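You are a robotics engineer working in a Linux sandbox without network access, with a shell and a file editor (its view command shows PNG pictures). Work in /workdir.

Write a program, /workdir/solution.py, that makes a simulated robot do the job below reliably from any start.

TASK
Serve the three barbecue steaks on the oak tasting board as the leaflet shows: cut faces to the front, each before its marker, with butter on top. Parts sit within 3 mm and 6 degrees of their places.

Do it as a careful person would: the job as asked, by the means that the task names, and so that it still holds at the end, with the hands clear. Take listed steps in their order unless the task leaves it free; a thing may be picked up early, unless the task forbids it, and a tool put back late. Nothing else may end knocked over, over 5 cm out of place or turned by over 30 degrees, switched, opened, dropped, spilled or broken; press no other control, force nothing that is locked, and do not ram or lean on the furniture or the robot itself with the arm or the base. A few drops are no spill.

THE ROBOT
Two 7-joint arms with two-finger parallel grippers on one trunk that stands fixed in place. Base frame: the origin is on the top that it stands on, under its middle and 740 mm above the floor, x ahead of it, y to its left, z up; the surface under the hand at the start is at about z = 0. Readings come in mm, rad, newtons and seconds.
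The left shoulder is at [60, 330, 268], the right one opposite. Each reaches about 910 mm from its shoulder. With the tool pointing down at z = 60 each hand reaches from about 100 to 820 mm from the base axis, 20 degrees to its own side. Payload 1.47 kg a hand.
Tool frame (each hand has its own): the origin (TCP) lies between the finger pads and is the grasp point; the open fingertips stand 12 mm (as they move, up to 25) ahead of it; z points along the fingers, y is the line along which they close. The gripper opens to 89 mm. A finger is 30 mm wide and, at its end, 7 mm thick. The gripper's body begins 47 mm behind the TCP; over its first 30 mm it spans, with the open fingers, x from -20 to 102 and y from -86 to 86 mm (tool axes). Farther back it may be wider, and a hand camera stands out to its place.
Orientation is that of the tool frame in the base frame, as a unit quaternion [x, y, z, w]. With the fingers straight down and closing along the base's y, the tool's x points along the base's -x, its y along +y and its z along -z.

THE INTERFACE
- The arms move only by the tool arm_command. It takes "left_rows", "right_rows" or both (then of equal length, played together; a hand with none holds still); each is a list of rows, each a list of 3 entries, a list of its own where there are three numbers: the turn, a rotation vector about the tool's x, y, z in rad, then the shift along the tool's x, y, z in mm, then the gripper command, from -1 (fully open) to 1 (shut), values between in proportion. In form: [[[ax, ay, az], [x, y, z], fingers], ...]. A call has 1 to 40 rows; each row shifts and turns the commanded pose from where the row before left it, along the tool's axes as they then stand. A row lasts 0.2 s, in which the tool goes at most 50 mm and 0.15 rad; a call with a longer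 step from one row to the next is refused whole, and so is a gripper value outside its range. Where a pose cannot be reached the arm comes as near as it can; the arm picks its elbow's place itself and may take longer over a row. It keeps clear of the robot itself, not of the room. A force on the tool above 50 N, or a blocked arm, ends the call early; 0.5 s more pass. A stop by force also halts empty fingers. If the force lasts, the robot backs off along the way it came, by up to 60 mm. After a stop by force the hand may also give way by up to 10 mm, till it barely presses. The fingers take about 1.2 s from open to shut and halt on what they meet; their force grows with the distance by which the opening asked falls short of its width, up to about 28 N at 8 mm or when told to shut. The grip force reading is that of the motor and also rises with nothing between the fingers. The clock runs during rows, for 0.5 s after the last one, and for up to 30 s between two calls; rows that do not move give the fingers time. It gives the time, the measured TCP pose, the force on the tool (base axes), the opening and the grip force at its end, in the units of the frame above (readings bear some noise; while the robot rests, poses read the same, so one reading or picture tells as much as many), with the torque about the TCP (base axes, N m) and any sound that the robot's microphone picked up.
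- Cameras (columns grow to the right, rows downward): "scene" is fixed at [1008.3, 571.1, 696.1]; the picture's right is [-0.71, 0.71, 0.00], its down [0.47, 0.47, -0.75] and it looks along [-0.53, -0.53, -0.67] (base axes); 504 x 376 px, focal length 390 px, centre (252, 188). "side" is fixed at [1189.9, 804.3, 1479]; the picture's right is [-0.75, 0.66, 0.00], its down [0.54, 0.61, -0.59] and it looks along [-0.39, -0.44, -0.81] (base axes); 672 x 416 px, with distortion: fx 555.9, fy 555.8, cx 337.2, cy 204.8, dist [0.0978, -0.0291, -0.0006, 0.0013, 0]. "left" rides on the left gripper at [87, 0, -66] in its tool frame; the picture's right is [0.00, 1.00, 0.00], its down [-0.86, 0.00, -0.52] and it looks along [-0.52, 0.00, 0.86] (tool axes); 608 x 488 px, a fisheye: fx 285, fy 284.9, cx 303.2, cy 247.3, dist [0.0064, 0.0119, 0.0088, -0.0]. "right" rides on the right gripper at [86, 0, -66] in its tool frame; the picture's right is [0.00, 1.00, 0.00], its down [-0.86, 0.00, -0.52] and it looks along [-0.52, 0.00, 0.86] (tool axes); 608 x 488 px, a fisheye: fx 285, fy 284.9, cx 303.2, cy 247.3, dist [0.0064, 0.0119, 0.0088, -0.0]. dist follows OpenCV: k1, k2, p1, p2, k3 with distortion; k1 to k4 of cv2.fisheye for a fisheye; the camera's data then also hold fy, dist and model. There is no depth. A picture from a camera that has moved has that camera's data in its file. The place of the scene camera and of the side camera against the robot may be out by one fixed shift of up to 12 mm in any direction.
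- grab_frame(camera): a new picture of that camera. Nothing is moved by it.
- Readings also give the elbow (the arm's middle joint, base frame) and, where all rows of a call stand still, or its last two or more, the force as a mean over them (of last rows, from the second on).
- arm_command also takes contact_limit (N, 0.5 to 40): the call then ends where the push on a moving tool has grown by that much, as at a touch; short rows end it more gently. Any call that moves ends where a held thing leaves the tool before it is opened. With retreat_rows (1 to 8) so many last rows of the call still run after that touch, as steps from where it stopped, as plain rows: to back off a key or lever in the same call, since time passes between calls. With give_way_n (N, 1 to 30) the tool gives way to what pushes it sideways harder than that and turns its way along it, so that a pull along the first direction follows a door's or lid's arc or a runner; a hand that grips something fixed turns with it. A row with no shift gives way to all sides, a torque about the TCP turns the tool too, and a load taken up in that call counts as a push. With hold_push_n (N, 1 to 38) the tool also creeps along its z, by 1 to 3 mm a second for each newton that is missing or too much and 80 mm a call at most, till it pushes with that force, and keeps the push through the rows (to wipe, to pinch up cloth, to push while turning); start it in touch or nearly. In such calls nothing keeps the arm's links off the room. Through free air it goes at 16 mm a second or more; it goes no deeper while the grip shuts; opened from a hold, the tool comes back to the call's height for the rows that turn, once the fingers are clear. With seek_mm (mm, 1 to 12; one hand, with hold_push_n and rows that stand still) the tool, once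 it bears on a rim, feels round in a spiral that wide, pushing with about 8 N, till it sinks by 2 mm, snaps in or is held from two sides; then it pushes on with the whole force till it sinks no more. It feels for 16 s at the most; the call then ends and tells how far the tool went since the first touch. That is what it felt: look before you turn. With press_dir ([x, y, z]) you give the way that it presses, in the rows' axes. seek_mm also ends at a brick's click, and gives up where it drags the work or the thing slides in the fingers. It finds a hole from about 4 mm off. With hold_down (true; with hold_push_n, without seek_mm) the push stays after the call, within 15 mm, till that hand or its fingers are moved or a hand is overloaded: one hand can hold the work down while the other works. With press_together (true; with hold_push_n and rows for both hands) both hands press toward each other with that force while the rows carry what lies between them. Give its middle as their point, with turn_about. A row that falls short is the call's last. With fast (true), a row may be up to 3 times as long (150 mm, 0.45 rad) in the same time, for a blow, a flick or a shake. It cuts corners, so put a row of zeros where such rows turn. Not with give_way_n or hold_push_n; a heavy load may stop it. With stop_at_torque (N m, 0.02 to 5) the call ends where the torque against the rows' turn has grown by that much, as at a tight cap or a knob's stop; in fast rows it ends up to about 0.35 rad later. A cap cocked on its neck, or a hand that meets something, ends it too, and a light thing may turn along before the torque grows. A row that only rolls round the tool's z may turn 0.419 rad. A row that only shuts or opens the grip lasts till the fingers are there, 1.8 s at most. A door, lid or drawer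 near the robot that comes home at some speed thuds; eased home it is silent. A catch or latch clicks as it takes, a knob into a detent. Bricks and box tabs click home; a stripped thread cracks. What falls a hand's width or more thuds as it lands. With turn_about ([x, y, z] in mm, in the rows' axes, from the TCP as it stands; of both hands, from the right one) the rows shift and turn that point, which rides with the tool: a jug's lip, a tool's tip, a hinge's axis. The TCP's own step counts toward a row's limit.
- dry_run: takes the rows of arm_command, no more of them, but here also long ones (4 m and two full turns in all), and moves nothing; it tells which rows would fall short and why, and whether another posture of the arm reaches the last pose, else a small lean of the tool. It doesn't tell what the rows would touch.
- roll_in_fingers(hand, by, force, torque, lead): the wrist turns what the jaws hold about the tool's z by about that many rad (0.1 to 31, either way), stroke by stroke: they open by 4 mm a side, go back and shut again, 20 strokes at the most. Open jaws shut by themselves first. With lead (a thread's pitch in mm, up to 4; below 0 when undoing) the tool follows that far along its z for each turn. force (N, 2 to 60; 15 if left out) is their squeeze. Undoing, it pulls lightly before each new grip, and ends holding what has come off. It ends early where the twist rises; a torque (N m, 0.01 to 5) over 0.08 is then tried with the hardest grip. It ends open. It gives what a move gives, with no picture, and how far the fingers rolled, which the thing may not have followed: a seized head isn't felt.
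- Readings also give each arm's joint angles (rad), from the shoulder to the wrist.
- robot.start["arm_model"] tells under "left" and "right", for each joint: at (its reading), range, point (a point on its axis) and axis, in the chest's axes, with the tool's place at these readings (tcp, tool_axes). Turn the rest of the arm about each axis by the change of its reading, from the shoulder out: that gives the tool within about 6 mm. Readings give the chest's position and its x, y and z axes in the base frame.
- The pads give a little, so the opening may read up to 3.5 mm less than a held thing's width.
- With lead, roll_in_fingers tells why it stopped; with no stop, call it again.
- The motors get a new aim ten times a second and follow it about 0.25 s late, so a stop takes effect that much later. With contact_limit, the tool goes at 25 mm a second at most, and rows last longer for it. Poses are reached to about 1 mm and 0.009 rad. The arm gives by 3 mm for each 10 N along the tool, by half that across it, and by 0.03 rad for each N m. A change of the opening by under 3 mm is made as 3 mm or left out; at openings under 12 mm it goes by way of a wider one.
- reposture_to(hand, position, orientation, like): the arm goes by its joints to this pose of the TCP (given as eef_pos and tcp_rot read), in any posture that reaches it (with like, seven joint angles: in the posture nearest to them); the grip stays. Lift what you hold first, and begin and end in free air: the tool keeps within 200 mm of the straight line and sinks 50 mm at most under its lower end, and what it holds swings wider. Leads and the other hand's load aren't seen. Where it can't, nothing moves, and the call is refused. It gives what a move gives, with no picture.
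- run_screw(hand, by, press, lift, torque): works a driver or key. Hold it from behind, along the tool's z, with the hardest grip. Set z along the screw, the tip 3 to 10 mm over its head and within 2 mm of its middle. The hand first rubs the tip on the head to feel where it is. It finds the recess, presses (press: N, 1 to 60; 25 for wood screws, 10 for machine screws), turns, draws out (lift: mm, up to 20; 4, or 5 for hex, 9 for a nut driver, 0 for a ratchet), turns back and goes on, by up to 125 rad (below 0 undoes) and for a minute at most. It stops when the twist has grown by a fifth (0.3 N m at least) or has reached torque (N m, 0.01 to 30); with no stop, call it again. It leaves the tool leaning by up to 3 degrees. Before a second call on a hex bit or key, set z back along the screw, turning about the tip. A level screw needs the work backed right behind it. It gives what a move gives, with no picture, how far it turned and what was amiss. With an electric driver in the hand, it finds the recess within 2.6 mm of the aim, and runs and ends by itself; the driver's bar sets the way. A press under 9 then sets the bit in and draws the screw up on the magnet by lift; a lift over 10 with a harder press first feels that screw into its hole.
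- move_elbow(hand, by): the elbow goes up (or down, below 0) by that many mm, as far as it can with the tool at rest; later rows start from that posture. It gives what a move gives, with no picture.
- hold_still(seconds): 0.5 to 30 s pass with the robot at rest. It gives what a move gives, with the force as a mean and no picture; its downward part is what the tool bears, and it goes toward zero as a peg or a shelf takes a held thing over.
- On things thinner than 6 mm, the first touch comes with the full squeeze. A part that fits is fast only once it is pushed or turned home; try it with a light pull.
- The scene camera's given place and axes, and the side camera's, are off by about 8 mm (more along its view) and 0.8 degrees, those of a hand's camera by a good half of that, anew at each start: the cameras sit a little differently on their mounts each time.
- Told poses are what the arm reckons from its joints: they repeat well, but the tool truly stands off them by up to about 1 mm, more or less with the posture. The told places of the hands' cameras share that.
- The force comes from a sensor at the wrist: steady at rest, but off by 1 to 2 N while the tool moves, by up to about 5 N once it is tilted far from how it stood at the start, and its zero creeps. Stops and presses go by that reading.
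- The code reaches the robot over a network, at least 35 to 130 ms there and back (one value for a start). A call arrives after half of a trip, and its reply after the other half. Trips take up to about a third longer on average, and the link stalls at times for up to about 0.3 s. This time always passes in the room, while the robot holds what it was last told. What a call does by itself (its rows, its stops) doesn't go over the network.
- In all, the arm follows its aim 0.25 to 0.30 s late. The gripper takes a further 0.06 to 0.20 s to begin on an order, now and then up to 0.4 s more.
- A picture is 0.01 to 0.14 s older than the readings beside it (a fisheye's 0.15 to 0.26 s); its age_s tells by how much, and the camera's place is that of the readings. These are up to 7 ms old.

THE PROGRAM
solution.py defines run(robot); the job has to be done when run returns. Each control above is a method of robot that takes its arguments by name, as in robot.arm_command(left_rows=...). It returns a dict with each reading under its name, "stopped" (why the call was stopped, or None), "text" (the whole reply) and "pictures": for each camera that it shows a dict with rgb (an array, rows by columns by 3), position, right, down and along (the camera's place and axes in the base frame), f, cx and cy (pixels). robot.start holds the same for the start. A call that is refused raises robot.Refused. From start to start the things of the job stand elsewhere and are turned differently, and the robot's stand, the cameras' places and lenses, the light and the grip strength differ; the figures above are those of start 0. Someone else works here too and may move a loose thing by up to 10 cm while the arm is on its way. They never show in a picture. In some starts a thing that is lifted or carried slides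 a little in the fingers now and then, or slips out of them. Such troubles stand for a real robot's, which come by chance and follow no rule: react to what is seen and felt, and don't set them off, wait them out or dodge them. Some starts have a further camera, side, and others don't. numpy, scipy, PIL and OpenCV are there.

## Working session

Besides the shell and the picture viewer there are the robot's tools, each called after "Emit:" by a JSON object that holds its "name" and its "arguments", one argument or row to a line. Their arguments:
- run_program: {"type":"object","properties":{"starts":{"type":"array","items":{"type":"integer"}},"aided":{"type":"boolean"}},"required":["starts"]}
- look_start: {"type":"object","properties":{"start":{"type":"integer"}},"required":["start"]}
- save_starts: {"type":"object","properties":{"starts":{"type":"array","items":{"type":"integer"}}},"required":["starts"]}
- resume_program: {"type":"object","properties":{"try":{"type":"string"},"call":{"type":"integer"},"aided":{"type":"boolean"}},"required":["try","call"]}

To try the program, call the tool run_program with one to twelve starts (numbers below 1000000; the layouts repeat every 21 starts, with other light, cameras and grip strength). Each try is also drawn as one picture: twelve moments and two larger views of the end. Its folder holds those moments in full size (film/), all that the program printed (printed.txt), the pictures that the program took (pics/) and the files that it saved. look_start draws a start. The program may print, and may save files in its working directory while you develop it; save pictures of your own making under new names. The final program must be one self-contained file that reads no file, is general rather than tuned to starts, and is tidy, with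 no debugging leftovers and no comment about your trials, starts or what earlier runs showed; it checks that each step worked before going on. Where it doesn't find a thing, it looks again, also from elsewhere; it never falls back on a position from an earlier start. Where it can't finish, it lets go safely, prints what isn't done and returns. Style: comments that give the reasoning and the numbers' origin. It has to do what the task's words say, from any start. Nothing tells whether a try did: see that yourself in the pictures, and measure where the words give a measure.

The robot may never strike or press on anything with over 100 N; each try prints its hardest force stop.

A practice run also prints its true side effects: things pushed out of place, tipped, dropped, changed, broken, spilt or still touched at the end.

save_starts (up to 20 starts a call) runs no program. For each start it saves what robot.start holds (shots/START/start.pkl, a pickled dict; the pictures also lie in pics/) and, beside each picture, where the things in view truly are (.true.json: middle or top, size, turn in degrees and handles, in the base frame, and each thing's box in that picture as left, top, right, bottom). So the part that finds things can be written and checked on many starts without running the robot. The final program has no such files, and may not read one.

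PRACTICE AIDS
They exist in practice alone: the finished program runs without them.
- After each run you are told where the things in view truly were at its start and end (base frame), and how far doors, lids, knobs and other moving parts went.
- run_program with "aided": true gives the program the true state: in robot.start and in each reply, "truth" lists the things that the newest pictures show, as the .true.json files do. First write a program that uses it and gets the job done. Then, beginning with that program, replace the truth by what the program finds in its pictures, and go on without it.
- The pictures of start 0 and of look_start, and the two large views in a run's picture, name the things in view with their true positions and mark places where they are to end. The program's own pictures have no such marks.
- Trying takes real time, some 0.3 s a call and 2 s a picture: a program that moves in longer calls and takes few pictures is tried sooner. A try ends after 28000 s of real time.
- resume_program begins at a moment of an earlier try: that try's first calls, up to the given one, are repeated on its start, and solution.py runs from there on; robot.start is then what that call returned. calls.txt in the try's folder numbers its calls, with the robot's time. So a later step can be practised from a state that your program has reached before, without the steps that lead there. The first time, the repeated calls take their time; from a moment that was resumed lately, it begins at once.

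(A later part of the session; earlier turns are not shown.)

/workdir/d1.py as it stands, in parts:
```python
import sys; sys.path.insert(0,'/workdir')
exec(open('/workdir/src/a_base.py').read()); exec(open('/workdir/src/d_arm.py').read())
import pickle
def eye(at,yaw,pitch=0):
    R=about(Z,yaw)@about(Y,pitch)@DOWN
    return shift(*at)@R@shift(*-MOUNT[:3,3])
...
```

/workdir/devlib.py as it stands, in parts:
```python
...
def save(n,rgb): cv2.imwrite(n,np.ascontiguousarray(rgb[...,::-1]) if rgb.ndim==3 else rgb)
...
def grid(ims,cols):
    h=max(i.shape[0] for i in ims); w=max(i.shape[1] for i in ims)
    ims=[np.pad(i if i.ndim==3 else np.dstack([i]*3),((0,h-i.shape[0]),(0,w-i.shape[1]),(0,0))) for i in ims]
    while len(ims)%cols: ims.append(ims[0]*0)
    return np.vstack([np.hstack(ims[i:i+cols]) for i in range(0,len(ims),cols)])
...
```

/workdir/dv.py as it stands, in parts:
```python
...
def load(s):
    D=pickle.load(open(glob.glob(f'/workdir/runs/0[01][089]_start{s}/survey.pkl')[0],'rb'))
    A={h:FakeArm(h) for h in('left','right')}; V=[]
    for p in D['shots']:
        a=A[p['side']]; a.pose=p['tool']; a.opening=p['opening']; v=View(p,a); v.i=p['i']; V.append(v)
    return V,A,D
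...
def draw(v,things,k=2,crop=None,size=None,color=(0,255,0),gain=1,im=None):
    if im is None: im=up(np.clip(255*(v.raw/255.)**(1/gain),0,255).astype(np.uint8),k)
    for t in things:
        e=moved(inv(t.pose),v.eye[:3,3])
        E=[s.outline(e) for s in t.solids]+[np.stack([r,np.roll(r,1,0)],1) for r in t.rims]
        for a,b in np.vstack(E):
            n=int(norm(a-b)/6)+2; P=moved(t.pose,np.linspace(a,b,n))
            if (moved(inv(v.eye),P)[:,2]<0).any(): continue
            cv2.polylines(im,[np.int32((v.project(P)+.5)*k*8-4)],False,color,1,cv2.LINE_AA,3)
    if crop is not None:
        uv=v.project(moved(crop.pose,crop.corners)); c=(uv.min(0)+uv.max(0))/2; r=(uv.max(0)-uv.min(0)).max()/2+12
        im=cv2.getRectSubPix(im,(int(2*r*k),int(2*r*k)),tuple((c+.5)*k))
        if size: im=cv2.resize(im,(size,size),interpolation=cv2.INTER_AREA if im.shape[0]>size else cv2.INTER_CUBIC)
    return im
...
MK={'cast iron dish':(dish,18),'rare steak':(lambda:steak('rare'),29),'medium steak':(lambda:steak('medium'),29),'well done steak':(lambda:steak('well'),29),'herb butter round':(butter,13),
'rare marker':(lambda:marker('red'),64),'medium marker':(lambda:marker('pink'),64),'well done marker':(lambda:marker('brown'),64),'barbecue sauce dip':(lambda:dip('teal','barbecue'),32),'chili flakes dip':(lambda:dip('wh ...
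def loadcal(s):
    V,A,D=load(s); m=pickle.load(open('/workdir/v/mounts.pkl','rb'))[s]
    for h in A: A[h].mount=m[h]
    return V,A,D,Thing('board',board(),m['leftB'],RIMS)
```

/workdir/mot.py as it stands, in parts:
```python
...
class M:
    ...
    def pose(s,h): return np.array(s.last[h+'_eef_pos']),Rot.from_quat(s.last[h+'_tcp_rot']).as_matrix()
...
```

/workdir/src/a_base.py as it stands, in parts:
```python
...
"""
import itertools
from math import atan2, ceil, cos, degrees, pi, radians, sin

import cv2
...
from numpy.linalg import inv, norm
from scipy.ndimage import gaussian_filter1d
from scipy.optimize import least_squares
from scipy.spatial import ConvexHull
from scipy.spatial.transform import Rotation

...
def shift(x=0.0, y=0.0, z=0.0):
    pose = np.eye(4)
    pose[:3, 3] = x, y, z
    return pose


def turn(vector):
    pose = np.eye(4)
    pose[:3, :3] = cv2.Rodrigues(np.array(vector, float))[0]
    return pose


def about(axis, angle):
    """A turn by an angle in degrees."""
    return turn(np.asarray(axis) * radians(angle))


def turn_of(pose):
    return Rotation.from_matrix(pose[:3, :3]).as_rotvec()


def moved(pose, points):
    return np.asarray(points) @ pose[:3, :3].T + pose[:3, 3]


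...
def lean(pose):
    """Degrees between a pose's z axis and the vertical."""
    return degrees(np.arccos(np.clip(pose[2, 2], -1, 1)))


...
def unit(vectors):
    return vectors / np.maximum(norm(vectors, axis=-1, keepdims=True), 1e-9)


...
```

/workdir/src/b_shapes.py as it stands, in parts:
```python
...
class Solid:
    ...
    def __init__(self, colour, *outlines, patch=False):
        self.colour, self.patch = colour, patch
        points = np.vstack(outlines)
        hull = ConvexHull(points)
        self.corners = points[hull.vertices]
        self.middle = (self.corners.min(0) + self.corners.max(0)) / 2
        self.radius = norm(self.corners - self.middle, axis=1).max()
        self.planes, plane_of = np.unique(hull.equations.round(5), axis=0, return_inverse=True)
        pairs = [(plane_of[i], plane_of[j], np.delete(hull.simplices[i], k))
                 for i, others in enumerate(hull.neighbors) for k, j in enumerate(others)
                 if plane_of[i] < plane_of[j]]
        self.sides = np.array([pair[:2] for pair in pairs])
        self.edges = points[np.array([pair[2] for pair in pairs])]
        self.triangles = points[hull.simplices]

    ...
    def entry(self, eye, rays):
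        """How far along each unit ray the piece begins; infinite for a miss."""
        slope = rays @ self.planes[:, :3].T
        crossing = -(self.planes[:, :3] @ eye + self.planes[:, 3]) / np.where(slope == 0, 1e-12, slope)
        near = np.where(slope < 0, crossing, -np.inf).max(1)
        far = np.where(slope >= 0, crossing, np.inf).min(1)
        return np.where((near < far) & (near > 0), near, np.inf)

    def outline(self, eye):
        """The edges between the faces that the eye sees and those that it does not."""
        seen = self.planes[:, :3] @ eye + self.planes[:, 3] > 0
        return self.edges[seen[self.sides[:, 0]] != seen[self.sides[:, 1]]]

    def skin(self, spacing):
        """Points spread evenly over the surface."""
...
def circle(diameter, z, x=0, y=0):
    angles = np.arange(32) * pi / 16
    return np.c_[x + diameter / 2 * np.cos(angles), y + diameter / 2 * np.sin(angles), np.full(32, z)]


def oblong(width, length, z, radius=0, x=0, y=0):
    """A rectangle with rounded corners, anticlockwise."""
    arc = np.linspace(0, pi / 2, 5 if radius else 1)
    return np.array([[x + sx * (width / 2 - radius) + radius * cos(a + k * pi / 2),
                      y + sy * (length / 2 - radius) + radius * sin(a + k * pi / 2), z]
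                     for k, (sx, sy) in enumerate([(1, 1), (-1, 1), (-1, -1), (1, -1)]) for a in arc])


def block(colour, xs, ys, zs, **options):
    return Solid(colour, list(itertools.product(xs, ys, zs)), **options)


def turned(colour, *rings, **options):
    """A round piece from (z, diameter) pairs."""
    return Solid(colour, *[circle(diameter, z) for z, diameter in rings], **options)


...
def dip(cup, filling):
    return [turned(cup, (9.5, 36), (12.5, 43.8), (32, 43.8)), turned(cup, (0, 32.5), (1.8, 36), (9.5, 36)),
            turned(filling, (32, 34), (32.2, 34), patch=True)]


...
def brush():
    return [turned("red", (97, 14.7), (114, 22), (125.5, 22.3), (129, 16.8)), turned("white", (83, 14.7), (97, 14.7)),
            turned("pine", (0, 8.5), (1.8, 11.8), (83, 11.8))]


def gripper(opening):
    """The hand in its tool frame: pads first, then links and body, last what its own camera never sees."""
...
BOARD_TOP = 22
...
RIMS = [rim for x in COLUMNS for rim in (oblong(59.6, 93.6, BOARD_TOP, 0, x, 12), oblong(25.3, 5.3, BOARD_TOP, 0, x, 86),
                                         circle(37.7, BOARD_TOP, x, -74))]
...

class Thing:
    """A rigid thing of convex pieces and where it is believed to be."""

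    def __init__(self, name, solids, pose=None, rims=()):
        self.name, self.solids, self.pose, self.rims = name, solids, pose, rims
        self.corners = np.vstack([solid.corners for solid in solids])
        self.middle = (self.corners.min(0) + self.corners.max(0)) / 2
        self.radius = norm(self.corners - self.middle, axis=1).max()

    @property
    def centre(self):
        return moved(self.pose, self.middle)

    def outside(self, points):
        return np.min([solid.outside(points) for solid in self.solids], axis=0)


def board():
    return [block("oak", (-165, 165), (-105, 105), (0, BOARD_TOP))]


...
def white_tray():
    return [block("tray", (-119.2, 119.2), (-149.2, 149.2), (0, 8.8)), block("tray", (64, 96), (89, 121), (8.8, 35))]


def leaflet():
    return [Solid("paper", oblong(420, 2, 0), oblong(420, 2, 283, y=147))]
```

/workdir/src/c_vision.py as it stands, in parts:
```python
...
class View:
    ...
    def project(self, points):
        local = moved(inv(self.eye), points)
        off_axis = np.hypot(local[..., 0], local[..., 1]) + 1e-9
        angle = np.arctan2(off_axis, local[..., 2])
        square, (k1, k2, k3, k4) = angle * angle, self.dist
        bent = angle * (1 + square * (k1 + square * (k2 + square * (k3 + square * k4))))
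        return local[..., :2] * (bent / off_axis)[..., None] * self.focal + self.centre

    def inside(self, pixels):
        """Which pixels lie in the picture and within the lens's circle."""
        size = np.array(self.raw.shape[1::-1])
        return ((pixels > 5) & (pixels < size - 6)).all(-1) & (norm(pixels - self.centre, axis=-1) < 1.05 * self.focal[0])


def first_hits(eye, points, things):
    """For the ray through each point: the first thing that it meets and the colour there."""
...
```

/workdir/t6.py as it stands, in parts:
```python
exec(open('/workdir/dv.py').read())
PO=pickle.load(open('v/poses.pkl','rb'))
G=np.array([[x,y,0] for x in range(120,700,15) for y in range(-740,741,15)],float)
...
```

```bash
cd /workdir && cat > t7.py <<'E'
exec(open('/workdir/dv.py').read())
PO=pickle.load(open('v/poses.pkl','rb'))
G=np.array([[x,y,0] for x in range(120,700,15) for y in range(-740,741,15)],float)
SH={'board':board,'pine':pine_tray,'white':white_tray,'bottle':bottle,'mill':mill,'brush':brush,'leaflet':leaflet,**{k:v[0] for k,v in MK.items()}}
SH={k:f() for k,f in SH.items()}
M=np.array([[1/3,1/3,1/3],[1,-1,0],[0,-1,1]])
R={}
for s in range(21):
    V,A,D,B=loadcal(s); T=[Thing(n,SH[n],p) for n,p in PO[s]['things']]+[Thing('leaflet',leaflet(),shift(278,0)@about(Z,90))]
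    W=[t for t in T if t.name=='white'][0]
    br=Thing('brush',SH['brush'],W.pose@shift(80,105,10)); q=fit(br,V[:8],T,(3,3,3,1,1,.1),(4,3,2)); print(s,'brush',round(q,2),(inv(W.pose)@br.pose)[:3,3],round(lean(br.pose),1)); T.append(br)
    if s==0:
        for n,p in(('bottle',shift(346,173.5)@about(Z,101)),('mill',shift(357,387.4))):
            t=Thing(n,SH[n],p); print(n,fit(t,V[:8],T,(3,3,.3,.1,.1,3),(4,3,2)),t.pose[:3,3]); T.append(t)
    for v in V:
        px=v.project(G); ok=v.inside(px); who,col=first_hits(v.eye[:3,3],G[ok],T+[v.hand]); L=np.log(v.raw+6.)@M.T
        c=L[px[ok,1].round().astype(int),px[ok,0].round().astype(int)]; g=np.median(c[col=='table'],0)
        for k in('table','oak','pine','tray','hand'): R.setdefault(k,[]).append(c[col==k][::8]-g)
        for t in T:
            if t.name in('board','pine','white','leaflet') or norm(v.eye[:2,3]-t.centre[:2])>230: continue
            P=moved(t.pose,np.vstack([x.skin(5) for x in t.solids])); px=v.project(P); P=P[v.inside(px)]
            if not len(P): continue
            e=v.eye; cols=[first_hits(e[:3,3],P+d,T+[v.hand]) for d in(0,1.5*e[:3,0],-1.5*e[:3,0],1.5*e[:3,1],-1.5*e[:3,1])]
            ok=(cols[0][0]==t)&np.all([x[1]==cols[0][1] for x in cols],0); px=v.project(P[ok]).round().astype(int); c=L[px[:,1],px[:,0]]-g
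            for k in set(cols[0][1][ok]): R.setdefault(k+('' if k not in('pine','red','white','teal','orange') else '_'+t.name.split()[0]),[]).append(c[cols[0][1][ok]==k])
R={k:np.vstack(a) for k,a in R.items()}; pickle.dump(R,open('v/col.pkl','wb'))
for k,a in R.items(): q=np.percentile(a,[16,50,84],axis=0); print(f'{k:18}',len(a),q[1],(q[2]-q[0])/2)
ims=[]
for k,a in R.items():
    a=a[np.random.permutation(len(a))[:3000]]; im=np.full((200,400,3),255,np.uint8)
    for x in (0,.5,1): cv2.line(im,(int(60+x*100),0),(int(60+x*100),200),(210,210,210)); cv2.line(im,(int(260+x*100),0),(int(260+x*100),200),(210,210,210))
    for y in(50,100,150): cv2.line(im,(0,y),(400,y),(210,210,210))
    for b,r,u in a:
        x=int(np.clip(60+r*100,0,199)); im[int(np.clip(50-u*100,0,199)),x]=0; im[int(np.clip(50-b*50,0,199)),200+x]=(0,0,160)
    cv2.putText(im,k,(3,195),0,.5,(200,0,0)); im[:,0]=0; im[0]=0; ims.append(im)
save('v/c3_col.png',grid(ims,4))
E
time python t7.py
```

```text
0 brush 0.59 [ 75.43 106.43   7.98] 0.8
bottle 0.5871965897537773 [347.02 171.59  -0.97]
mill 0.6690114813819202 [357.08 385.12  -0.25]
1 brush 0.81 [ 77.7  105.69   9.17] 0.4
2 brush 0.77 [ 77.51 106.16   8.62] 0.2
3 brush 0.71 [ 75.76 105.98   8.69] 0.6
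4 brush 0.82 [ 77.92 105.47   8.3 ] 0.1
5 brush 0.53 [ 74.61 106.63   9.95] 1.7
6 brush 0.67 [ 77.4  105.03   8.84] 0.2
7 brush 0.63 [ 77.6  105.05   7.91] 0.6
8 brush 0.74 [ 78.5  105.57   8.76] 0.2
9 brush 0.8 [ 78.04 105.35   8.22] 0.3
10 brush 0.82 [ 77.04 105.3    9.46] 0.2
11 brush 0.71 [ 76.85 105.78   7.87] 0.4
12 brush 0.8 [ 77.02 105.8    8.6 ] 0.2
13 brush 0.76 [ 77.14 105.37   8.79] 0.3
14 brush 0.8 [ 78.14 105.52   9.71] 0.3
15 brush 0.7 [ 76.68 105.35   8.82] 0.4
16 brush 0.78 [ 77.97 105.38   8.83] 0.2
17 brush 0.75 [ 77.05 105.71   8.02] 0.2
18 brush 0.81 [ 77.13 105.66   9.47] 0.3
19 brush 0.72 [ 76.39 106.09   8.27] 0.5
20 brush 0.81 [ 76.4  105.68   8.44] 0.2
table              47780 [-0.  0.  0.] [0.27 0.04 0.05]
oak                12311 [-0.1   0.24 -0.34] [0.3  0.05 0.09]
pine               5401 [ 0.11  0.11 -0.21] [0.24 0.03 0.06]
tray               6584 [ 0.32 -0.01 -0.02] [0.26 0.02 0.03]
hand               11222 [-0.46  0.07 -0.16] [0.82 0.06 0.12]
medium             5156 [-0.1   0.43 -0.09] [0.11 0.05 0.03]
crust              53586 [-0.63  0.35 -0.15] [0.34 0.16 0.12]
pine_brush         2995 [-0.43  0.2  -0.38] [0.19 0.04 0.11]
white_brush        1301 [-0.09  0.01 -0.03] [0.15 0.02 0.03]
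red_brush          6500 [-1.04  1.13 -0.14] [0.46 0.18 0.13]
walnut             1788 [-0.96  0.12 -0.06] [0.26 0.07 0.09]
rare               3722 [-0.65  0.9  -0.05] [0.12 0.15 0.03]
butter             6246 [ 0.3  -0.01 -0.33] [0.24 0.08 0.13]
well               5089 [-0.25  0.18 -0.17] [0.07 0.02 0.04]
label              535 [-1.2  -0.28 -0.17] [0.23 0.2  0.09]
orange_bottle      370 [-0.69  0.51 -0.48] [0.27 0.16 0.23]
sauce              2958 [-1.01  0.21 -0.06] [0.34 0.23 0.13]
teal_bottle        365 [-0.82 -0.47 -0.04] [0.31 0.17 0.1 ]
pink               10462 [-0.42  0.51 -0.12] [0.29 0.08 0.1 ]
orange_horseradish 3962 [-0.21  0.42 -0.23] [0.39 0.15 0.15]
cream              6879 [ 0.39  0.03 -0.07] [0.08 0.02 0.02]
barbecue           8659 [-1.    0.53 -0.13] [0.54 0.3  0.17]
teal_barbecue      5397 [-0.37 -0.06 -0.1 ] [0.35 0.14 0.11]
iron               99382 [-1.28 -0.01  0.08] [0.56 0.07 0.1 ]
chili              8645 [-0.16  0.51 -0.5 ] [0.1  0.04 0.06]
white_chili        6260 [ 0.1   0.09 -0.11] [0.33 0.06 0.12]
red_rare           6626 [-0.48  0.66 -0.21] [0.37 0.22 0.14]
brown              6555 [-0.65  0.23 -0.28] [0.37 0.07 0.13]
real	0m13.060s
user	0m13.003s
sys	0m0.293s
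```

View /workdir/v/c3_col.png

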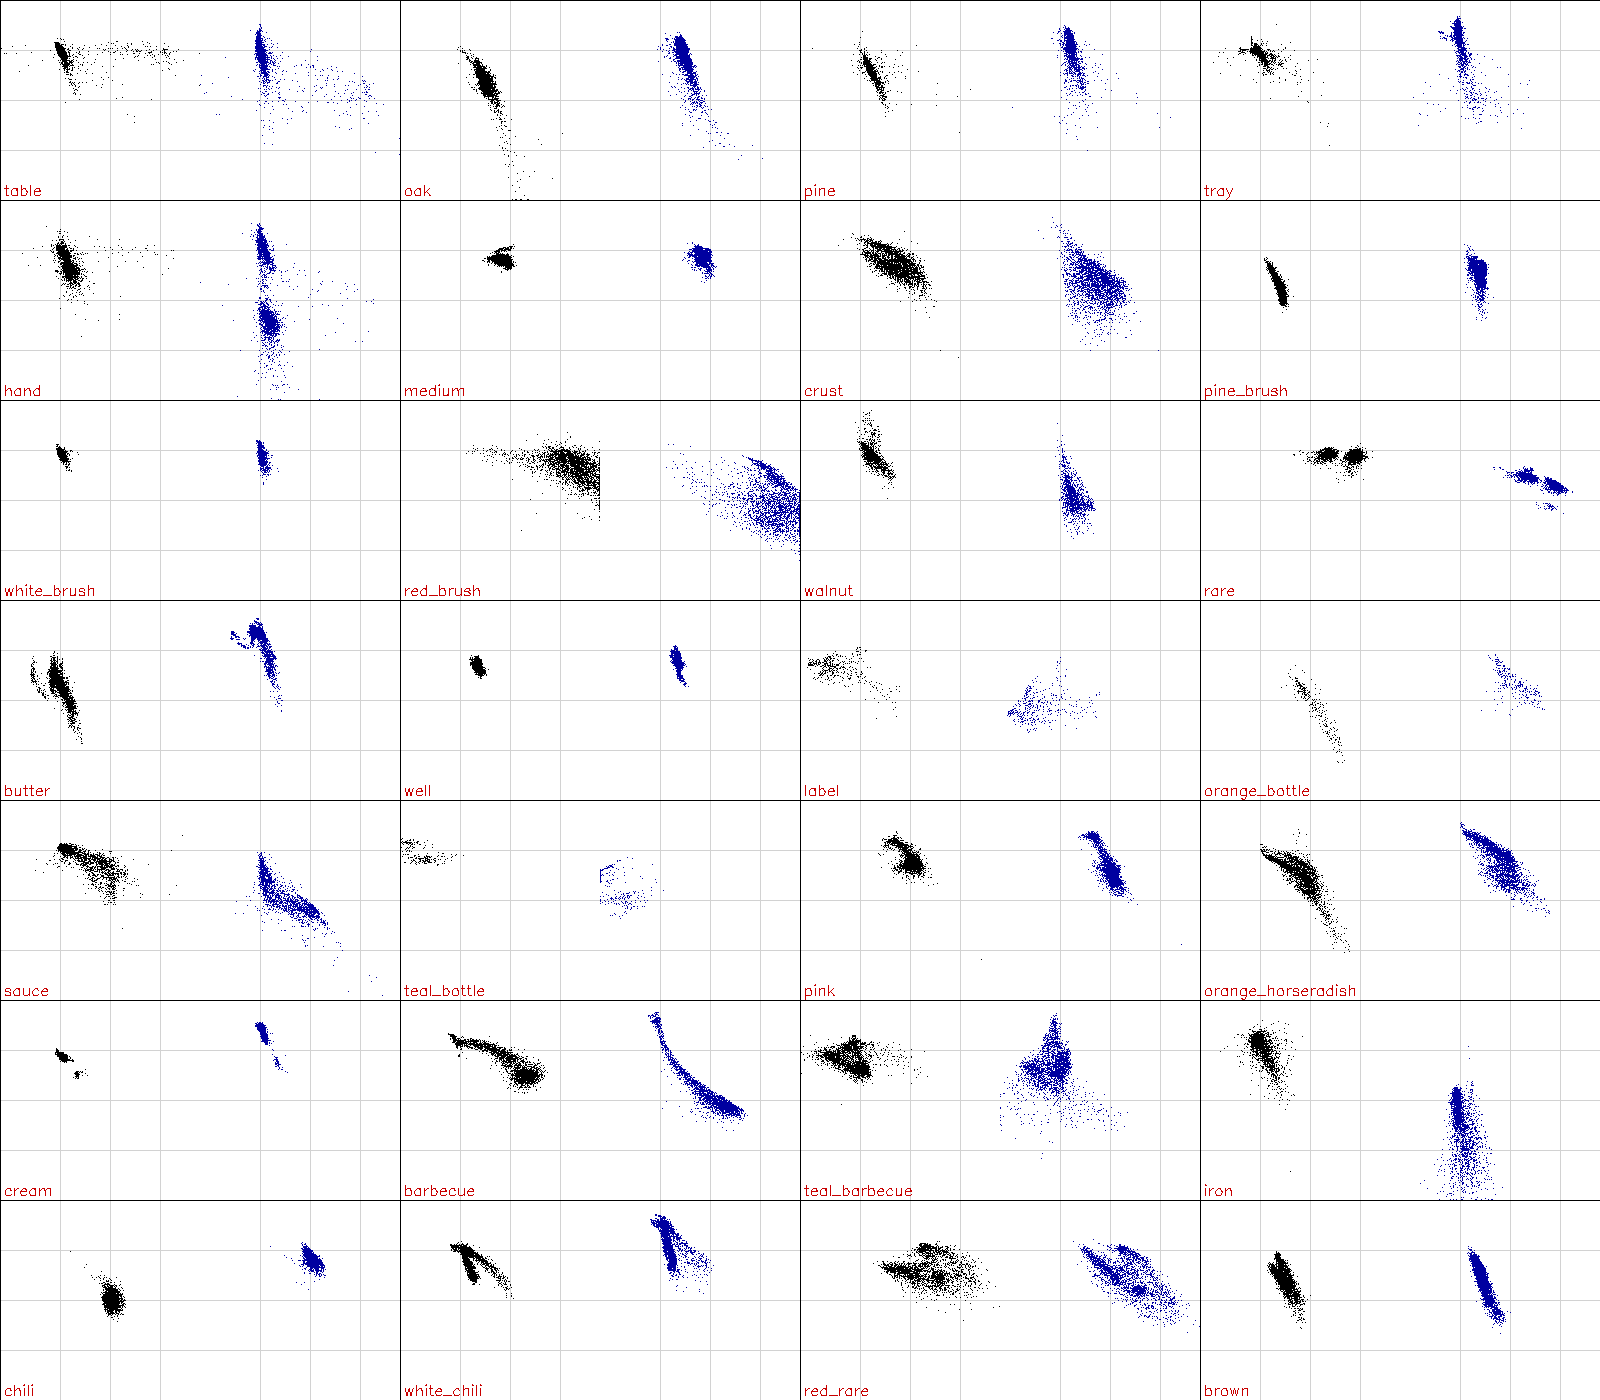

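```bash
cd /workdir && cat > colfit.py <<'E'
import numpy as np,pickle,sys
M=np.array([[1/3,1/3,1/3],[1,-1,0],[0,-1,1]]); Mi=np.linalg.inv(M)
R=pickle.load(open(sys.argv[1],'rb'))
for k,a in R.items():
    S=np.array([.3,1,1]); b=a*S; med=np.median(b,0); d=np.linalg.norm(b-med,axis=1); b=b[d<np.percentile(d,96)]
    u=np.linalg.svd((b-b.mean(0))[::max(1,len(b)//3000)],full_matrices=False)[2][0]; u*=np.sign(u[0]); t=b@u; q=np.percentile(t,[0,14,40,60,86,100])
    V=np.array([np.median(b[(t>=q[i])&(t<=q[i+1])],0) for i in(0,2,4)])
    L=np.vstack([np.linspace(V[0],V[1],10),np.linspace(V[1],V[2],10)]); r=np.sqrt(((b[:20000,None]-L)**2).sum(2).min(1))
    rgb=np.clip(np.exp((V/S)@Mi.T)*156-6,0,999).round().astype(int)
    print(f'    "{k}": ({np.percentile(r,70)/1.55:.3f}, '+', '.join(str(tuple(x.tolist())) for x in rgb)+'),',len(a))
E
python colfit.py v/col.pkl
```

```text
    "table": (0.024, (97, 89, 78), (151, 152, 152), (185, 189, 195)), 47780
    "oak": (0.045, (113, 80, 50), (192, 149, 104), (189, 157, 129)), 12311
    "pine": (0.030, (129, 109, 81), (198, 177, 142), (229, 211, 182)), 5401
    "tray": (0.025, (120, 114, 105), (212, 214, 210), (250, 257, 255)), 6584
    "hand": (0.064, (29, 25, 18), (117, 108, 89), (190, 189, 189)), 11222
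    "medium": (0.028, (184, 111, 97), (188, 120, 109), (196, 134, 125)), 5156
    "crust": (0.075, (94, 51, 37), (107, 73, 63), (124, 107, 108)), 53586
    "pine_brush": (0.033, (140, 110, 64), (110, 88, 58), (128, 111, 87)), 2995
    "white_brush": (0.022, (114, 109, 102), (139, 137, 133), (165, 166, 163)), 1301
    "red_brush": (0.100, (103, 22, 13), (124, 35, 30), (147, 58, 55)), 6500
    "walnut": (0.059, (58, 43, 34), (61, 54, 50), (75, 70, 74)), 1788
    "rare": (0.025, (139, 47, 44), (144, 54, 51), (140, 70, 68)), 3722
    "butter": (0.041, (162, 147, 83), (233, 238, 170), (228, 245, 205)), 6246
    "well": (0.020, (139, 112, 88), (140, 116, 97), (138, 117, 104)), 5089
    "label": (0.074, (28, 49, 42), (39, 53, 44), (54, 51, 37)), 535
    "orange_bottle": (0.039, (137, 61, 22), (130, 77, 46), (166, 113, 81)), 370
    "sauce": (0.054, (64, 35, 25), (59, 48, 45), (105, 103, 105)), 2958
    "teal_bottle": (0.063, (45, 57, 52), (39, 66, 61), (47, 103, 116)), 365
    "pink": (0.036, (116, 63, 51), (143, 83, 73), (229, 156, 167)), 10462
    "orange_horseradish": (0.066, (141, 78, 47), (180, 117, 91), (222, 193, 176)), 3962
    "cream": (0.014, (211, 201, 184), (236, 230, 213), (248, 249, 238)), 6879
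    "barbecue": (0.058, (78, 34, 25), (79, 43, 36), (211, 210, 227)), 8659
    "teal_barbecue": (0.092, (102, 96, 76), (97, 106, 94), (88, 120, 117)), 5397
    "iron": (0.055, (12, 11, 9), (36, 36, 40), (56, 58, 66)), 99382
    "chili": (0.032, (199, 117, 75), (219, 129, 75), (221, 127, 68)), 8645
    "white_chili": (0.035, (139, 120, 90), (185, 171, 153), (260, 255, 260)), 6260
    "red_rare": (0.105, (127, 45, 34), (164, 82, 69), (166, 116, 95)), 6626
    "brown": (0.039, (66, 46, 27), (99, 79, 59), (142, 119, 107)), 6555
```

```bash
cd /workdir && cat > src/a_colours.py <<'E'


# ---------------------------------------------------------------- colours

# How each material looks to a hand camera that is balanced to show the table as (150, 150, 150): its
# spread in tone, then colours along the line from its shaded side to its lit or glossy one.
PALETTE = {
    "unknown": (0.30, (30, 25, 20), (120, 90, 70), (230, 220, 210)),
    "table": (0.025, (97, 89, 78), (151, 152, 152), (185, 189, 195)),
    "hand": (0.06, (20, 18, 14), (38, 35, 30), (60, 58, 55)),
    "oak": (0.04, (113, 80, 50), (192, 149, 104), (200, 167, 135)),
    "pine": (0.03, (129, 109, 81), (198, 177, 142), (229, 211, 182)),
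    "tray": (0.025, (160, 156, 148), (212, 214, 210), (250, 255, 255)),
    "paper": (0.04, (160, 156, 152), (205, 205, 205), (245, 245, 250)),
    "iron": (0.055, (12, 11, 9), (36, 36, 40), (56, 58, 66)),
    "crust": (0.075, (80, 42, 30), (107, 70, 60), (124, 107, 108)),
    "rare": (0.04, (139, 47, 44), (144, 54, 51), (145, 72, 70)),
    "medium": (0.03, (184, 108, 97), (188, 120, 109), (196, 134, 125)),
    "well": (0.025, (125, 100, 80), (140, 116, 97), (150, 128, 112)),
    "butter": (0.04, (162, 147, 83), (233, 236, 165), (235, 245, 200)),
    "red": (0.07, (110, 35, 26), (160, 60, 52), (200, 100, 100)),
    "pink": (0.04, (116, 63, 51), (143, 83, 73), (229, 156, 167)),
    "brown": (0.04, (66, 46, 27), (99, 79, 59), (142, 119, 107)),
    "green": (0.06, (60, 68, 52), (85, 110, 100), (105, 140, 138)),
    "barbecue": (0.06, (78, 34, 25), (82, 48, 42), (190, 188, 200)),
    "white": (0.035, (139, 120, 90), (185, 175, 160), (255, 255, 255)),
    "chili": (0.04, (190, 110, 70), (219, 127, 72), (225, 140, 85)),
    "orange": (0.06, (137, 65, 32), (180, 110, 80), (222, 170, 145)),
    "cream": (0.025, (200, 190, 172), (236, 230, 213), (248, 249, 238)),
    "sauce": (0.055, (64, 35, 25), (59, 48, 45), (105, 103, 105)),
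    "label": (0.07, (24, 45, 38), (39, 56, 46), (58, 70, 60)),
    "teal": (0.06, (32, 55, 50), (39, 72, 68), (50, 110, 120)),
    "walnut": (0.055, (52, 38, 29), (63, 52, 47), (80, 72, 74)),
    "bristle": (0.10, (103, 22, 13), (124, 35, 30), (160, 58, 55)),
    "handle": (0.035, (110, 86, 54), (140, 115, 78), (190, 165, 125)),
}
COLOUR = {name: index for index, name in enumerate(PALETTE)}
TONE_LOW, TONE_STEP, TONE_COUNT = np.array([[-3, -0.9, -1.3], [0.125, 0.04, 0.04], [32, 64, 46]])
SHADE = np.array([-1, 0.1, -0.17])  # what shadow does to a tone: only the room's warm light is left


def tone(rgb):
    """Brightness, redness and blueness on log scales, so that a colour cast is the same shift for all."""
    return np.log((np.asarray(rgb, np.float32) + 6) / 156) @ np.float32([[1 / 3, 1, 0], [1 / 3, -1, -1], [1 / 3, 0, 1]])


def tone_cell(tones):
    cells = np.clip((tones - TONE_LOW) / TONE_STEP + 0.5, 0, TONE_COUNT - 1).astype(int)
    return np.ravel_multi_index(np.moveaxis(cells, -1, 0), TONE_COUNT.astype(int))


def likelihoods():
    """For each material and cell of tone, the log of how likely the material is to look so."""
    table = []
    for spread, *colours in PALETTE.values():
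        a, b, c = tone(colours)
        line = np.vstack([np.linspace(a, b, 12), np.linspace(b, c, 12)])
        counts = sum(share * np.bincount(tone_cell(line + depth * SHADE), minlength=int(TONE_COUNT.prod()))
                     for depth, share in ((0, 0.75), (0.35, 0.17), (0.7, 0.06), (1.1, 0.02)))
        counts = counts.reshape(TONE_COUNT.astype(int)) / len(line)
        width = np.array([min(0.12 + spread, 0.5), spread, spread]) / TONE_STEP
        table.append((0.85 * gaussian_filter(counts, width) + 0.15 * gaussian_filter(counts, 2 * width)).ravel())
    # Highlights, prints and blurred borders let any material look like anything now and then.
    return np.log(np.float32(table) + 0.1 * table[0] + 1e-6, dtype=np.float32)


LIKELY = likelihoods()
TYPICAL = tone([colours[2] for colours in PALETTE.values()])
E
python - <<'E'
s=open('/workdir/src/a_base.py').read()
s=s.replace("from scipy.ndimage import gaussian_filter1d","from scipy.ndimage import gaussian_filter, gaussian_filter1d, maximum_filter")
open('/workdir/src/a_base.py','w').write(s)
s=open('/workdir/src/b_shapes.py').read()
s=s.replace("self.colour, self.patch = colour, patch","self.colour, self.patch = COLOUR[colour], patch")
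s=s.replace('turned("red", (97','turned("bristle", (97').replace('turned("pine", (0, 8.5)','turned("handle", (0, 8.5)').replace("(64, 96), (89, 121)","(61, 93), (89.5, 121.5)")
a=s.index("class Thing:"); b=s.index("def board():")
s=s[:a]+'''class Shape:
    """Convex pieces in one frame, with points on their common surface."""

    def __init__(self, solids, rims=()):
        self.solids, self.rims = solids, rims
        self.bulk = [solid for solid in solids if not solid.patch]
        self.corners = np.vstack([solid.corners for solid in self.bulk])
        self.low, self.high = self.corners.min(0), self.corners.max(0)
        self.middle = (self.low + self.high) / 2
        self.radius = norm(self.corners - self.middle, axis=1).max()
        self.spacing = max(2.5, self.radius / 7)
        self.skin, self.normals, self.colours = self.sample(self.spacing)

    def sample(self, spacing):
        """Points on the surface with their normals and colours."""
        points = [solid.skin(spacing) for solid in self.bulk]
        normals = np.vstack([solid.planes[(p @ solid.planes[:, :3].T + solid.planes[:, 3]).argmax(1), :3]
                             for solid, p in zip(self.bulk, points)])
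        colours = np.repeat([solid.colour for solid in self.bulk], [len(p) for p in points])
        points = np.vstack(points)
        for solid in self.solids:
            if solid.patch:
                colours[solid.outside(points) < 0.3] = solid.colour
        bare = self.outside(points + 0.2 * normals) > 0
        return points[bare], normals[bare], colours[bare]

    def outside(self, points):
        return np.min([solid.outside(points) for solid in self.bulk], axis=0)


class Thing:
    """A rigid thing and where it is believed to be."""

    def __init__(self, name, shape, pose=None):
        self.name, self.shape, self.pose = name, shape, pose

    @property
    def centre(self):
        return moved(self.pose, self.shape.middle)

    def outside(self, points):
        return self.shape.outside(moved(inv(self.pose), points))


def table():
    return [block("table", (-100, 730), (-800, 800), (-30, 0))]


'''+s[b:]
open('/workdir/src/b_shapes.py','w').write(s)
E
cat > src/c_vision.py <<'E'


# ---------------------------------------------------------------- pictures

COARSE = 3  # pictures are searched at a third of their resolution


class View:
    """A picture from a hand's fisheye camera, with the tool's pose at that moment."""

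    def __init__(self, picture, arm):
        self.rgb = np.asarray(picture["rgb"], np.uint8)
        self.size = np.array(self.rgb.shape[1::-1])
        self.focal = np.array([picture["f"], picture.get("fy", picture["f"])])
        self.centre = np.array([picture["cx"], picture["cy"]])
        self.dist = picture["dist"]
        self.arm, self.tool = arm, arm.pose
        self.hand = Thing("hand", hand_shape(round(arm.opening), seen=True), arm.pose)
        self.tones = tone(cv2.blur(self.rgb, (COARSE, COARSE))[1::COARSE, 1::COARSE])
        self.cast = np.zeros(3)

    @property
    def eye(self):
        return self.tool @ self.arm.mount

    def bend(self, angle):
        square, (k1, k2, k3, k4) = angle * angle, self.dist
        return 1 + square * (k1 + square * (k2 + square * (k3 + square * k4)))

    def pixels(self, local):
        off_axis = np.hypot(local[..., 0], local[..., 1]) + 1e-9
        angle = np.arctan2(off_axis, local[..., 2])
        return local[..., :2] * (angle * self.bend(angle) / off_axis)[..., None] * self.focal + self.centre

    def project(self, points):
        return self.pixels(moved(inv(self.eye), points))

    def inside(self, pixels):
        """Which pixels lie in the picture and within the lens's circle."""
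        return ((pixels > 5) & (pixels < self.size - 6)).all(-1) & (norm(pixels - self.centre, axis=-1) < 1.05 * self.focal[0])

    def cell(self, pixels):
        """The index of the coarse cell for each pixel."""
        column, row = np.moveaxis((np.clip(pixels, 0, self.size - 3) + 0.5).astype(int) // COARSE, -1, 0)
        return row * self.tones.shape[1] + column

    def balance(self, things):
        """Finds the picture's colour cast as the commonest misfit of the large surfaces."""
        points = np.mgrid[150:710:12, -700:700:12, 0:1].reshape(3, -1).T
        points = points[self.inside(self.project(points))]
        _, _, colours = first_hits(self.eye[:3, 3], points, [self.hand] + things)
        large = np.isin(colours, [COLOUR[name] for name in ("table", "oak", "pine", "tray")])
        misfit = self.tones.reshape(-1, 3)[self.cell(self.project(points[large]))] - TYPICAL[colours[large]]
        scaled = misfit / [0.3, 0.04, 0.04]
        near = np.exp(-0.5 * cdist(scaled[::8], scaled, "sqeuclidean"))
        # The table is grey and everything else here is warmer, so bluer misfits get the benefit of doubt.
        best = (near.sum(1) * np.exp(3 * (misfit[::8, 2] - misfit[::8, 1]))).argmax()
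        self.cast = near[best] @ misfit / near[best].sum()
        self.codes = tone_cell(self.tones - self.cast).ravel()

    def expect(self, things):
        """Sets, for each coarse cell, how far off the known things are and how well they explain it."""
        pixels = np.stack(np.meshgrid(*[np.arange(1, n, COARSE) for n in self.size]), -1).reshape(-1, 2)
        bent = norm((pixels - self.centre) / self.focal, axis=1) + 1e-9
        angle = bent / self.bend(bent / self.bend(bent))
        local = np.c_[(pixels - self.centre) / self.focal * (np.sin(angle) / bent)[:, None], np.cos(angle)]
        self.depth, _, colours = first_hits(self.eye[:3, 3], moved(self.eye, local), [self.hand] + things)
        # The leaflet shows pictures of the very things that are looked for.
        self.depth[~self.inside(pixels) | (colours == COLOUR["paper"])] = 0
        self.background = np.logaddexp(LIKELY[colours, self.codes], LIKELY[COLOUR["unknown"], self.codes] - 1)


def first_hits(eye, points, things):
    """For the ray through each point: how far it goes, and the thing (by index) and colour that it meets."""
    rays = unit(points - eye)
    nearest, who, colour = np.full(len(rays), np.inf), np.full(len(rays), -1), np.full(len(rays), COLOUR["unknown"])

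    def passing(centre, radius, among):
        along = rays[among] @ (centre - eye)
        return among[(norm(centre - eye) ** 2 - along ** 2 < radius ** 2) & (along > -radius)]

    for index, thing in enumerate(things):
        near = passing(thing.centre, thing.shape.radius, np.arange(len(rays)))
        for solid in thing.shape.solids if len(near) else ():
            close = passing(moved(thing.pose, solid.middle), solid.radius, near)
            if len(close):
                distance = solid.entry((eye - thing.pose[:3, 3]) @ thing.pose[:3, :3], rays[close] @ thing.pose[:3, :3])
                first = distance < nearest[close]
                nearest[close[first]], who[close[first]], colour[close[first]] = distance[first], index, solid.colour
    return nearest, who, colour


def paint(shape, poses, views):
    """For each pose: how much better than the background the shape explains its pixels, and their number."""
    merit, area = np.zeros((2, len(poses)))
    for view in views:
        local = inv(view.eye) @ poses
        turns = local[:, :3, :3].transpose(0, 2, 1)
        points = shape.skin @ turns + local[:, None, :3, 3]
        facing = -np.sum(points * (shape.normals @ turns), axis=2)
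        pose, point = np.nonzero(facing > 0)
        distance, cells = norm(points[pose, point], axis=1), view.cell(view.pixels(points[pose, point]))
        size = facing[pose, point] / distance ** 3 * (distance < view.depth[cells] + 8) * (shape.spacing * view.focal[0]) ** 2
        odds = np.clip(LIKELY[shape.colours[point], view.codes[cells]] - view.background[cells], -3, 3)
        merit += np.bincount(pose, size * odds, len(poses))
        area += np.bincount(pose, size, len(poses))
    return merit, area


class Edges:
    """Points about 3 pixels apart on the edges that a thing should show in a view."""

    def __init__(self, thing, view, others):
        self.view, eye, shape = view, view.eye[:3, 3], thing.shape
        local_eye = moved(inv(thing.pose), eye)
        if shape.rims:
            # Of a board, only the edges of its top face: those at its foot are blurred by shadows.
            loops = [oblong(*np.ptp(shape.corners, axis=0)[:2], BOARD_TOP)] + [rim[::-1] for rim in shape.rims]
            lines = np.vstack([np.stack([loop, np.roll(loop, -1, 0)], 1) for loop in loops])
            outward = np.cross(lines[:, 1] - lines[:, 0], Z)
        else:
            pieces = [(solid.outline(local_eye), solid.middle) for solid in shape.bulk]
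            lines = np.vstack([edges for edges, _ in pieces])
            outward = np.vstack([edges[:, 0] - middle for edges, middle in pieces])
        across = np.cross(lines[:, 1] - lines[:, 0], lines[:, 0] - local_eye)
        lengths = norm(across, axis=1) / norm(lines.mean(1) - local_eye, axis=1) ** 2 * view.focal[0]
        ends = np.cumsum(np.r_[0, lengths])
        stations = np.arange(1.5, ends[-1], max(3, ends[-1] / 500))
        line = np.searchsorted(ends, stations) - 1
        share = ((stations - ends[line]) / lengths[line])[:, None]
        points = moved(thing.pose, lines[line, 0] * (1 - share) + lines[line, 1] * share)
        normals = unit(across * np.sign((across * outward).sum(1))[:, None])[line] @ thing.pose[:3, :3].T
        pixels = view.project(points)
        steps = view.project(points + normals) - pixels
        scale = norm(steps, axis=1)  # pixels for each mm
        scene = [thing, view.hand] + [other for other in others if other is not thing]
        margin = normals * (1.5 / scale)[:, None]
        _, who, colour = first_hits(eye, np.vstack([points - margin, points + margin]), scene)
        (owner, behind), (inner, outer) = np.split(who, 2), np.split(colour, 2)
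        keep = view.inside(pixels) & (owner == 0) & (behind != 1)
        if shape.rims:
            keep &= (behind == 0) | (outer == COLOUR["table"])
        else:
            keep &= inner != outer
        self.points, self.normals, self.pixels, self.scale = points[keep], normals[keep], pixels[keep], scale[keep]
        self.directions, self.inner, self.outer = unit(steps[keep]), inner[keep], outer[keep]

    def search(self, reach):
        """Looks across each edge for the picture's own; sets where it is (mm outward) and how clear."""
        offsets = np.arange(-reach - 4, reach + 4.1, 0.5)
        along = self.directions[:, None, ::-1] * [1, -1]
        line = self.pixels[:, None] + offsets[:, None] * self.directions[:, None]
        profile = np.mean([cv2.remap(self.view.rgb, np.float32(line + side * along), None, cv2.INTER_CUBIC)
                           for side in (-1, 0, 1)], axis=0)
        slope = gaussian_filter1d(profile, 1.2, axis=1, order=1) * 2
        # A pocket is darker than the top beside it; any other edge has the thing's colour on its inner side.
        pocket = (self.inner == self.outer)[:, None]
        strength = np.where(pocket, -slope.sum(2) / 1.73, norm(slope, axis=2))
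        codes = tone_cell(tone(profile) - self.view.cast)
        own = np.tanh((LIKELY[self.inner[:, None], codes] - LIKELY[self.outer[:, None], codes]) / 3)
        own = gaussian_filter1d(own, 1.5, axis=1)
        fitting = np.where(pocket, 1, np.clip(0.4 + np.roll(own, 5, 1) - np.roll(own, -5, 1), 0.05, 1))
        peak = (strength >= np.roll(strength, 1, 1)) & (strength > np.roll(strength, -1, 1)) & (abs(offsets) <= reach)
        merit = peak * np.sqrt(np.maximum(strength, 0)) * fitting * np.exp(-0.5 * (offsets / reach) ** 2)
        best, rows = merit[:, 1:-1].argmax(1) + 1, np.arange(len(merit))
        a, b, c = (strength[rows, best + k] for k in (-1, 0, 1))
        self.found = (offsets[best] + 0.25 * np.clip((a - c) / np.minimum(a - 2 * b + c, -1e-6), -2, 2)) / self.scale
        self.weight = np.clip((b * peak[rows, best] - 3) / 10, 0, 1) * fitting[rows, best]


def fit(thing, views, others, slack, reaches=(6, 4, 2.5, 2), frame=None):
    """Moves a thing till its edges lie on those in the views; gives the share of them that do.

    slack is how far its pose may be out, along (mm) and about (degrees) the axes of frame.
    """
    frame = shift(*thing.centre) if frame is None else frame
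    start, change = thing.pose, np.zeros(6)
    stiffness = np.diag(1 / np.r_[slack[:3], np.radians(slack[3:])] ** 2)
    share = 0
    for reach in reaches:
        edges = [e for e in (Edges(thing, view, others) for view in views) if len(e.points)]
        if not edges:
            return 0
        for e in edges:
            e.search(reach)
        points, normals, scale, found, weight = (np.concatenate([getattr(e, name) for e in edges])
                                                 for name in ("points", "normals", "scale", "found", "weight"))
        normals = normals @ frame[:3, :3]
        arms = moved(inv(frame), points) - change[:3]
        slopes = np.c_[normals, np.cross(arms, normals)] * scale[:, None]
        step = np.zeros(6)
        for width in (reach, reach / 2, reach / 4, reach / 4):
            miss = found * scale - slopes @ step
            trust = weight / (1 + (miss / width) ** 2)
            step = np.linalg.solve(slopes.T * trust @ slopes + stiffness,
                                   slopes.T * trust @ (found * scale) - stiffness @ change)
        change = np.r_[change[:3] + step[:3], turn_of(turn(step[3:]) @ turn(change[3:]))]
        thing.pose = frame @ shift(*change[:3]) @ turn(change[3:]) @ inv(frame) @ start
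        share = np.mean(weight * np.exp(-miss ** 2))
    return share


def calibrate(arm, views, board, others):
    """Finds how a hand's camera sits from views of the board at several turns of the wrist."""
    seen = []
    for view in views:
        copy = Thing("board", board.shape, board.pose)
        share = fit(copy, [view], others, (8, 8, 6, 1, 1, 1), (12, 9, 6, 4, 3, 2, 2))
        seen.append((view.tool, inv(view.eye) @ copy.pose, share))

    def misses(x):
        mount, pose = MOUNT @ shift(*x[:3]) @ turn(x[3:6]), board.pose @ shift(*x[6:9]) @ turn(x[9:])
        errors = [inv(pose) @ tool @ mount @ relative for tool, relative, _ in seen]
        # The joints place the tool within 0.4 mm; the board lies flat on the top, which is at z = 0.
        return np.concatenate([np.r_[e[:3, 3] / [0.4, 0.4, 0.4], turn_of(e) / 0.004] for e in errors]
                              + [[pose[2, 3] / 0.5], pose[2, :2] / 0.004, x[:3] / 10, x[3:6] / 0.02])

    result = least_squares(misses, np.zeros(12), x_scale="jac")
    x = result.x
    arm.mount = MOUNT @ shift(*x[:3]) @ turn(x[3:6])
    board.pose = board.pose @ shift(*x[6:9]) @ turn(x[9:])
    return [s[2] for s in seen], result.fun
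E
python - <<'E'
s=open('/workdir/src/a_base.py').read()
s=s.replace("from scipy.spatial.transform","from scipy.spatial.distance import cdist\nfrom scipy.spatial.transform").replace("import itertools\n","import itertools\nfrom functools import lru_cache\n")
open('/workdir/src/a_base.py','w').write(s)
s=open('/workdir/src/b_shapes.py').read()
s=s.replace('''def table():''','''@lru_cache(maxsize=None)
def hand_shape(opening, seen=False):
    return Shape(gripper(opening)[:7 if seen else None])


def table():''')
open('/workdir/src/b_shapes.py','w').write(s)
s=open('/workdir/dv.py').read()
s=s.replace("v.raw","v.rgb").replace("t.solids]","t.shape.solids]").replace("t.rims","t.shape.rims").replace("crop.corners","crop.shape.corners").replace("Thing('board',board(),m['leftB'],RIMS)","Thing('board',Shape(board(),RIMS),m['leftB'])").replace("dip('teal'","dip('green'")
open('/workdir/dv.py','w').write(s)
E
cat > t8.py <<'E'
t0=__import__('time').time()
exec(open('/workdir/dv.py').read())
print('load',time.time()-t0)
PO=pickle.load(open('v/poses.pkl','rb'))
SH={'board':board,'pine':pine_tray,'white':white_tray,'bottle':bottle,'mill':mill,'brush':brush,'leaflet':leaflet,**{k:v[0] for k,v in MK.items()}}
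SH={k:Shape(f()) for k,f in SH.items()}; print({k:len(v.skin) for k,v in SH.items()})
TB=Thing('table',Shape(table()),np.eye(4)); E=[]
for s in range(21):
    V,A,D,B=loadcal(s); T=[Thing(n,SH[n],p) for n,p in PO[s]['things']]+[Thing('leaflet',SH['leaflet'],shift(278,0)@about(Z,90))]
    for v in V:
        t0=time.time(); v.balance([TB]); a=v.cast; t1=time.time(); v.balance([TB]+T); t2=time.time(); E.append(a-v.cast)
        if abs(E[-1]/[.25,.05,.05]).max()>1: print(s,v.arm.side,v.i,a,v.cast)
    v.expect([TB]+T); t3=time.time()
print(t1-t0,t2-t1,t3-t2,np.mean(E,0),np.std(E,0))
E
python t8.py
```

```text
load 0.7287085056304932
{'board': 208, 'pine': 214, 'white': 207, 'bottle': 194, 'mill': 210, 'brush': 72, 'leaflet': 191, 'cast iron dish': 268, 'rare steak': 278, 'medium steak': 278, 'well done steak': 278, 'herb butter round': 283, 'rare marker': 168, 'medium marker': 168, 'well done marker': 168, 'barbecue sauce dip': 452, 'chili flakes dip': 452, 'horseradish dip': 452}
0.012083292007446289 0.010905027389526367 0.03772401809692383 [ 0.06  0.   -0.  ] [0.03 0.   0.  ]
```

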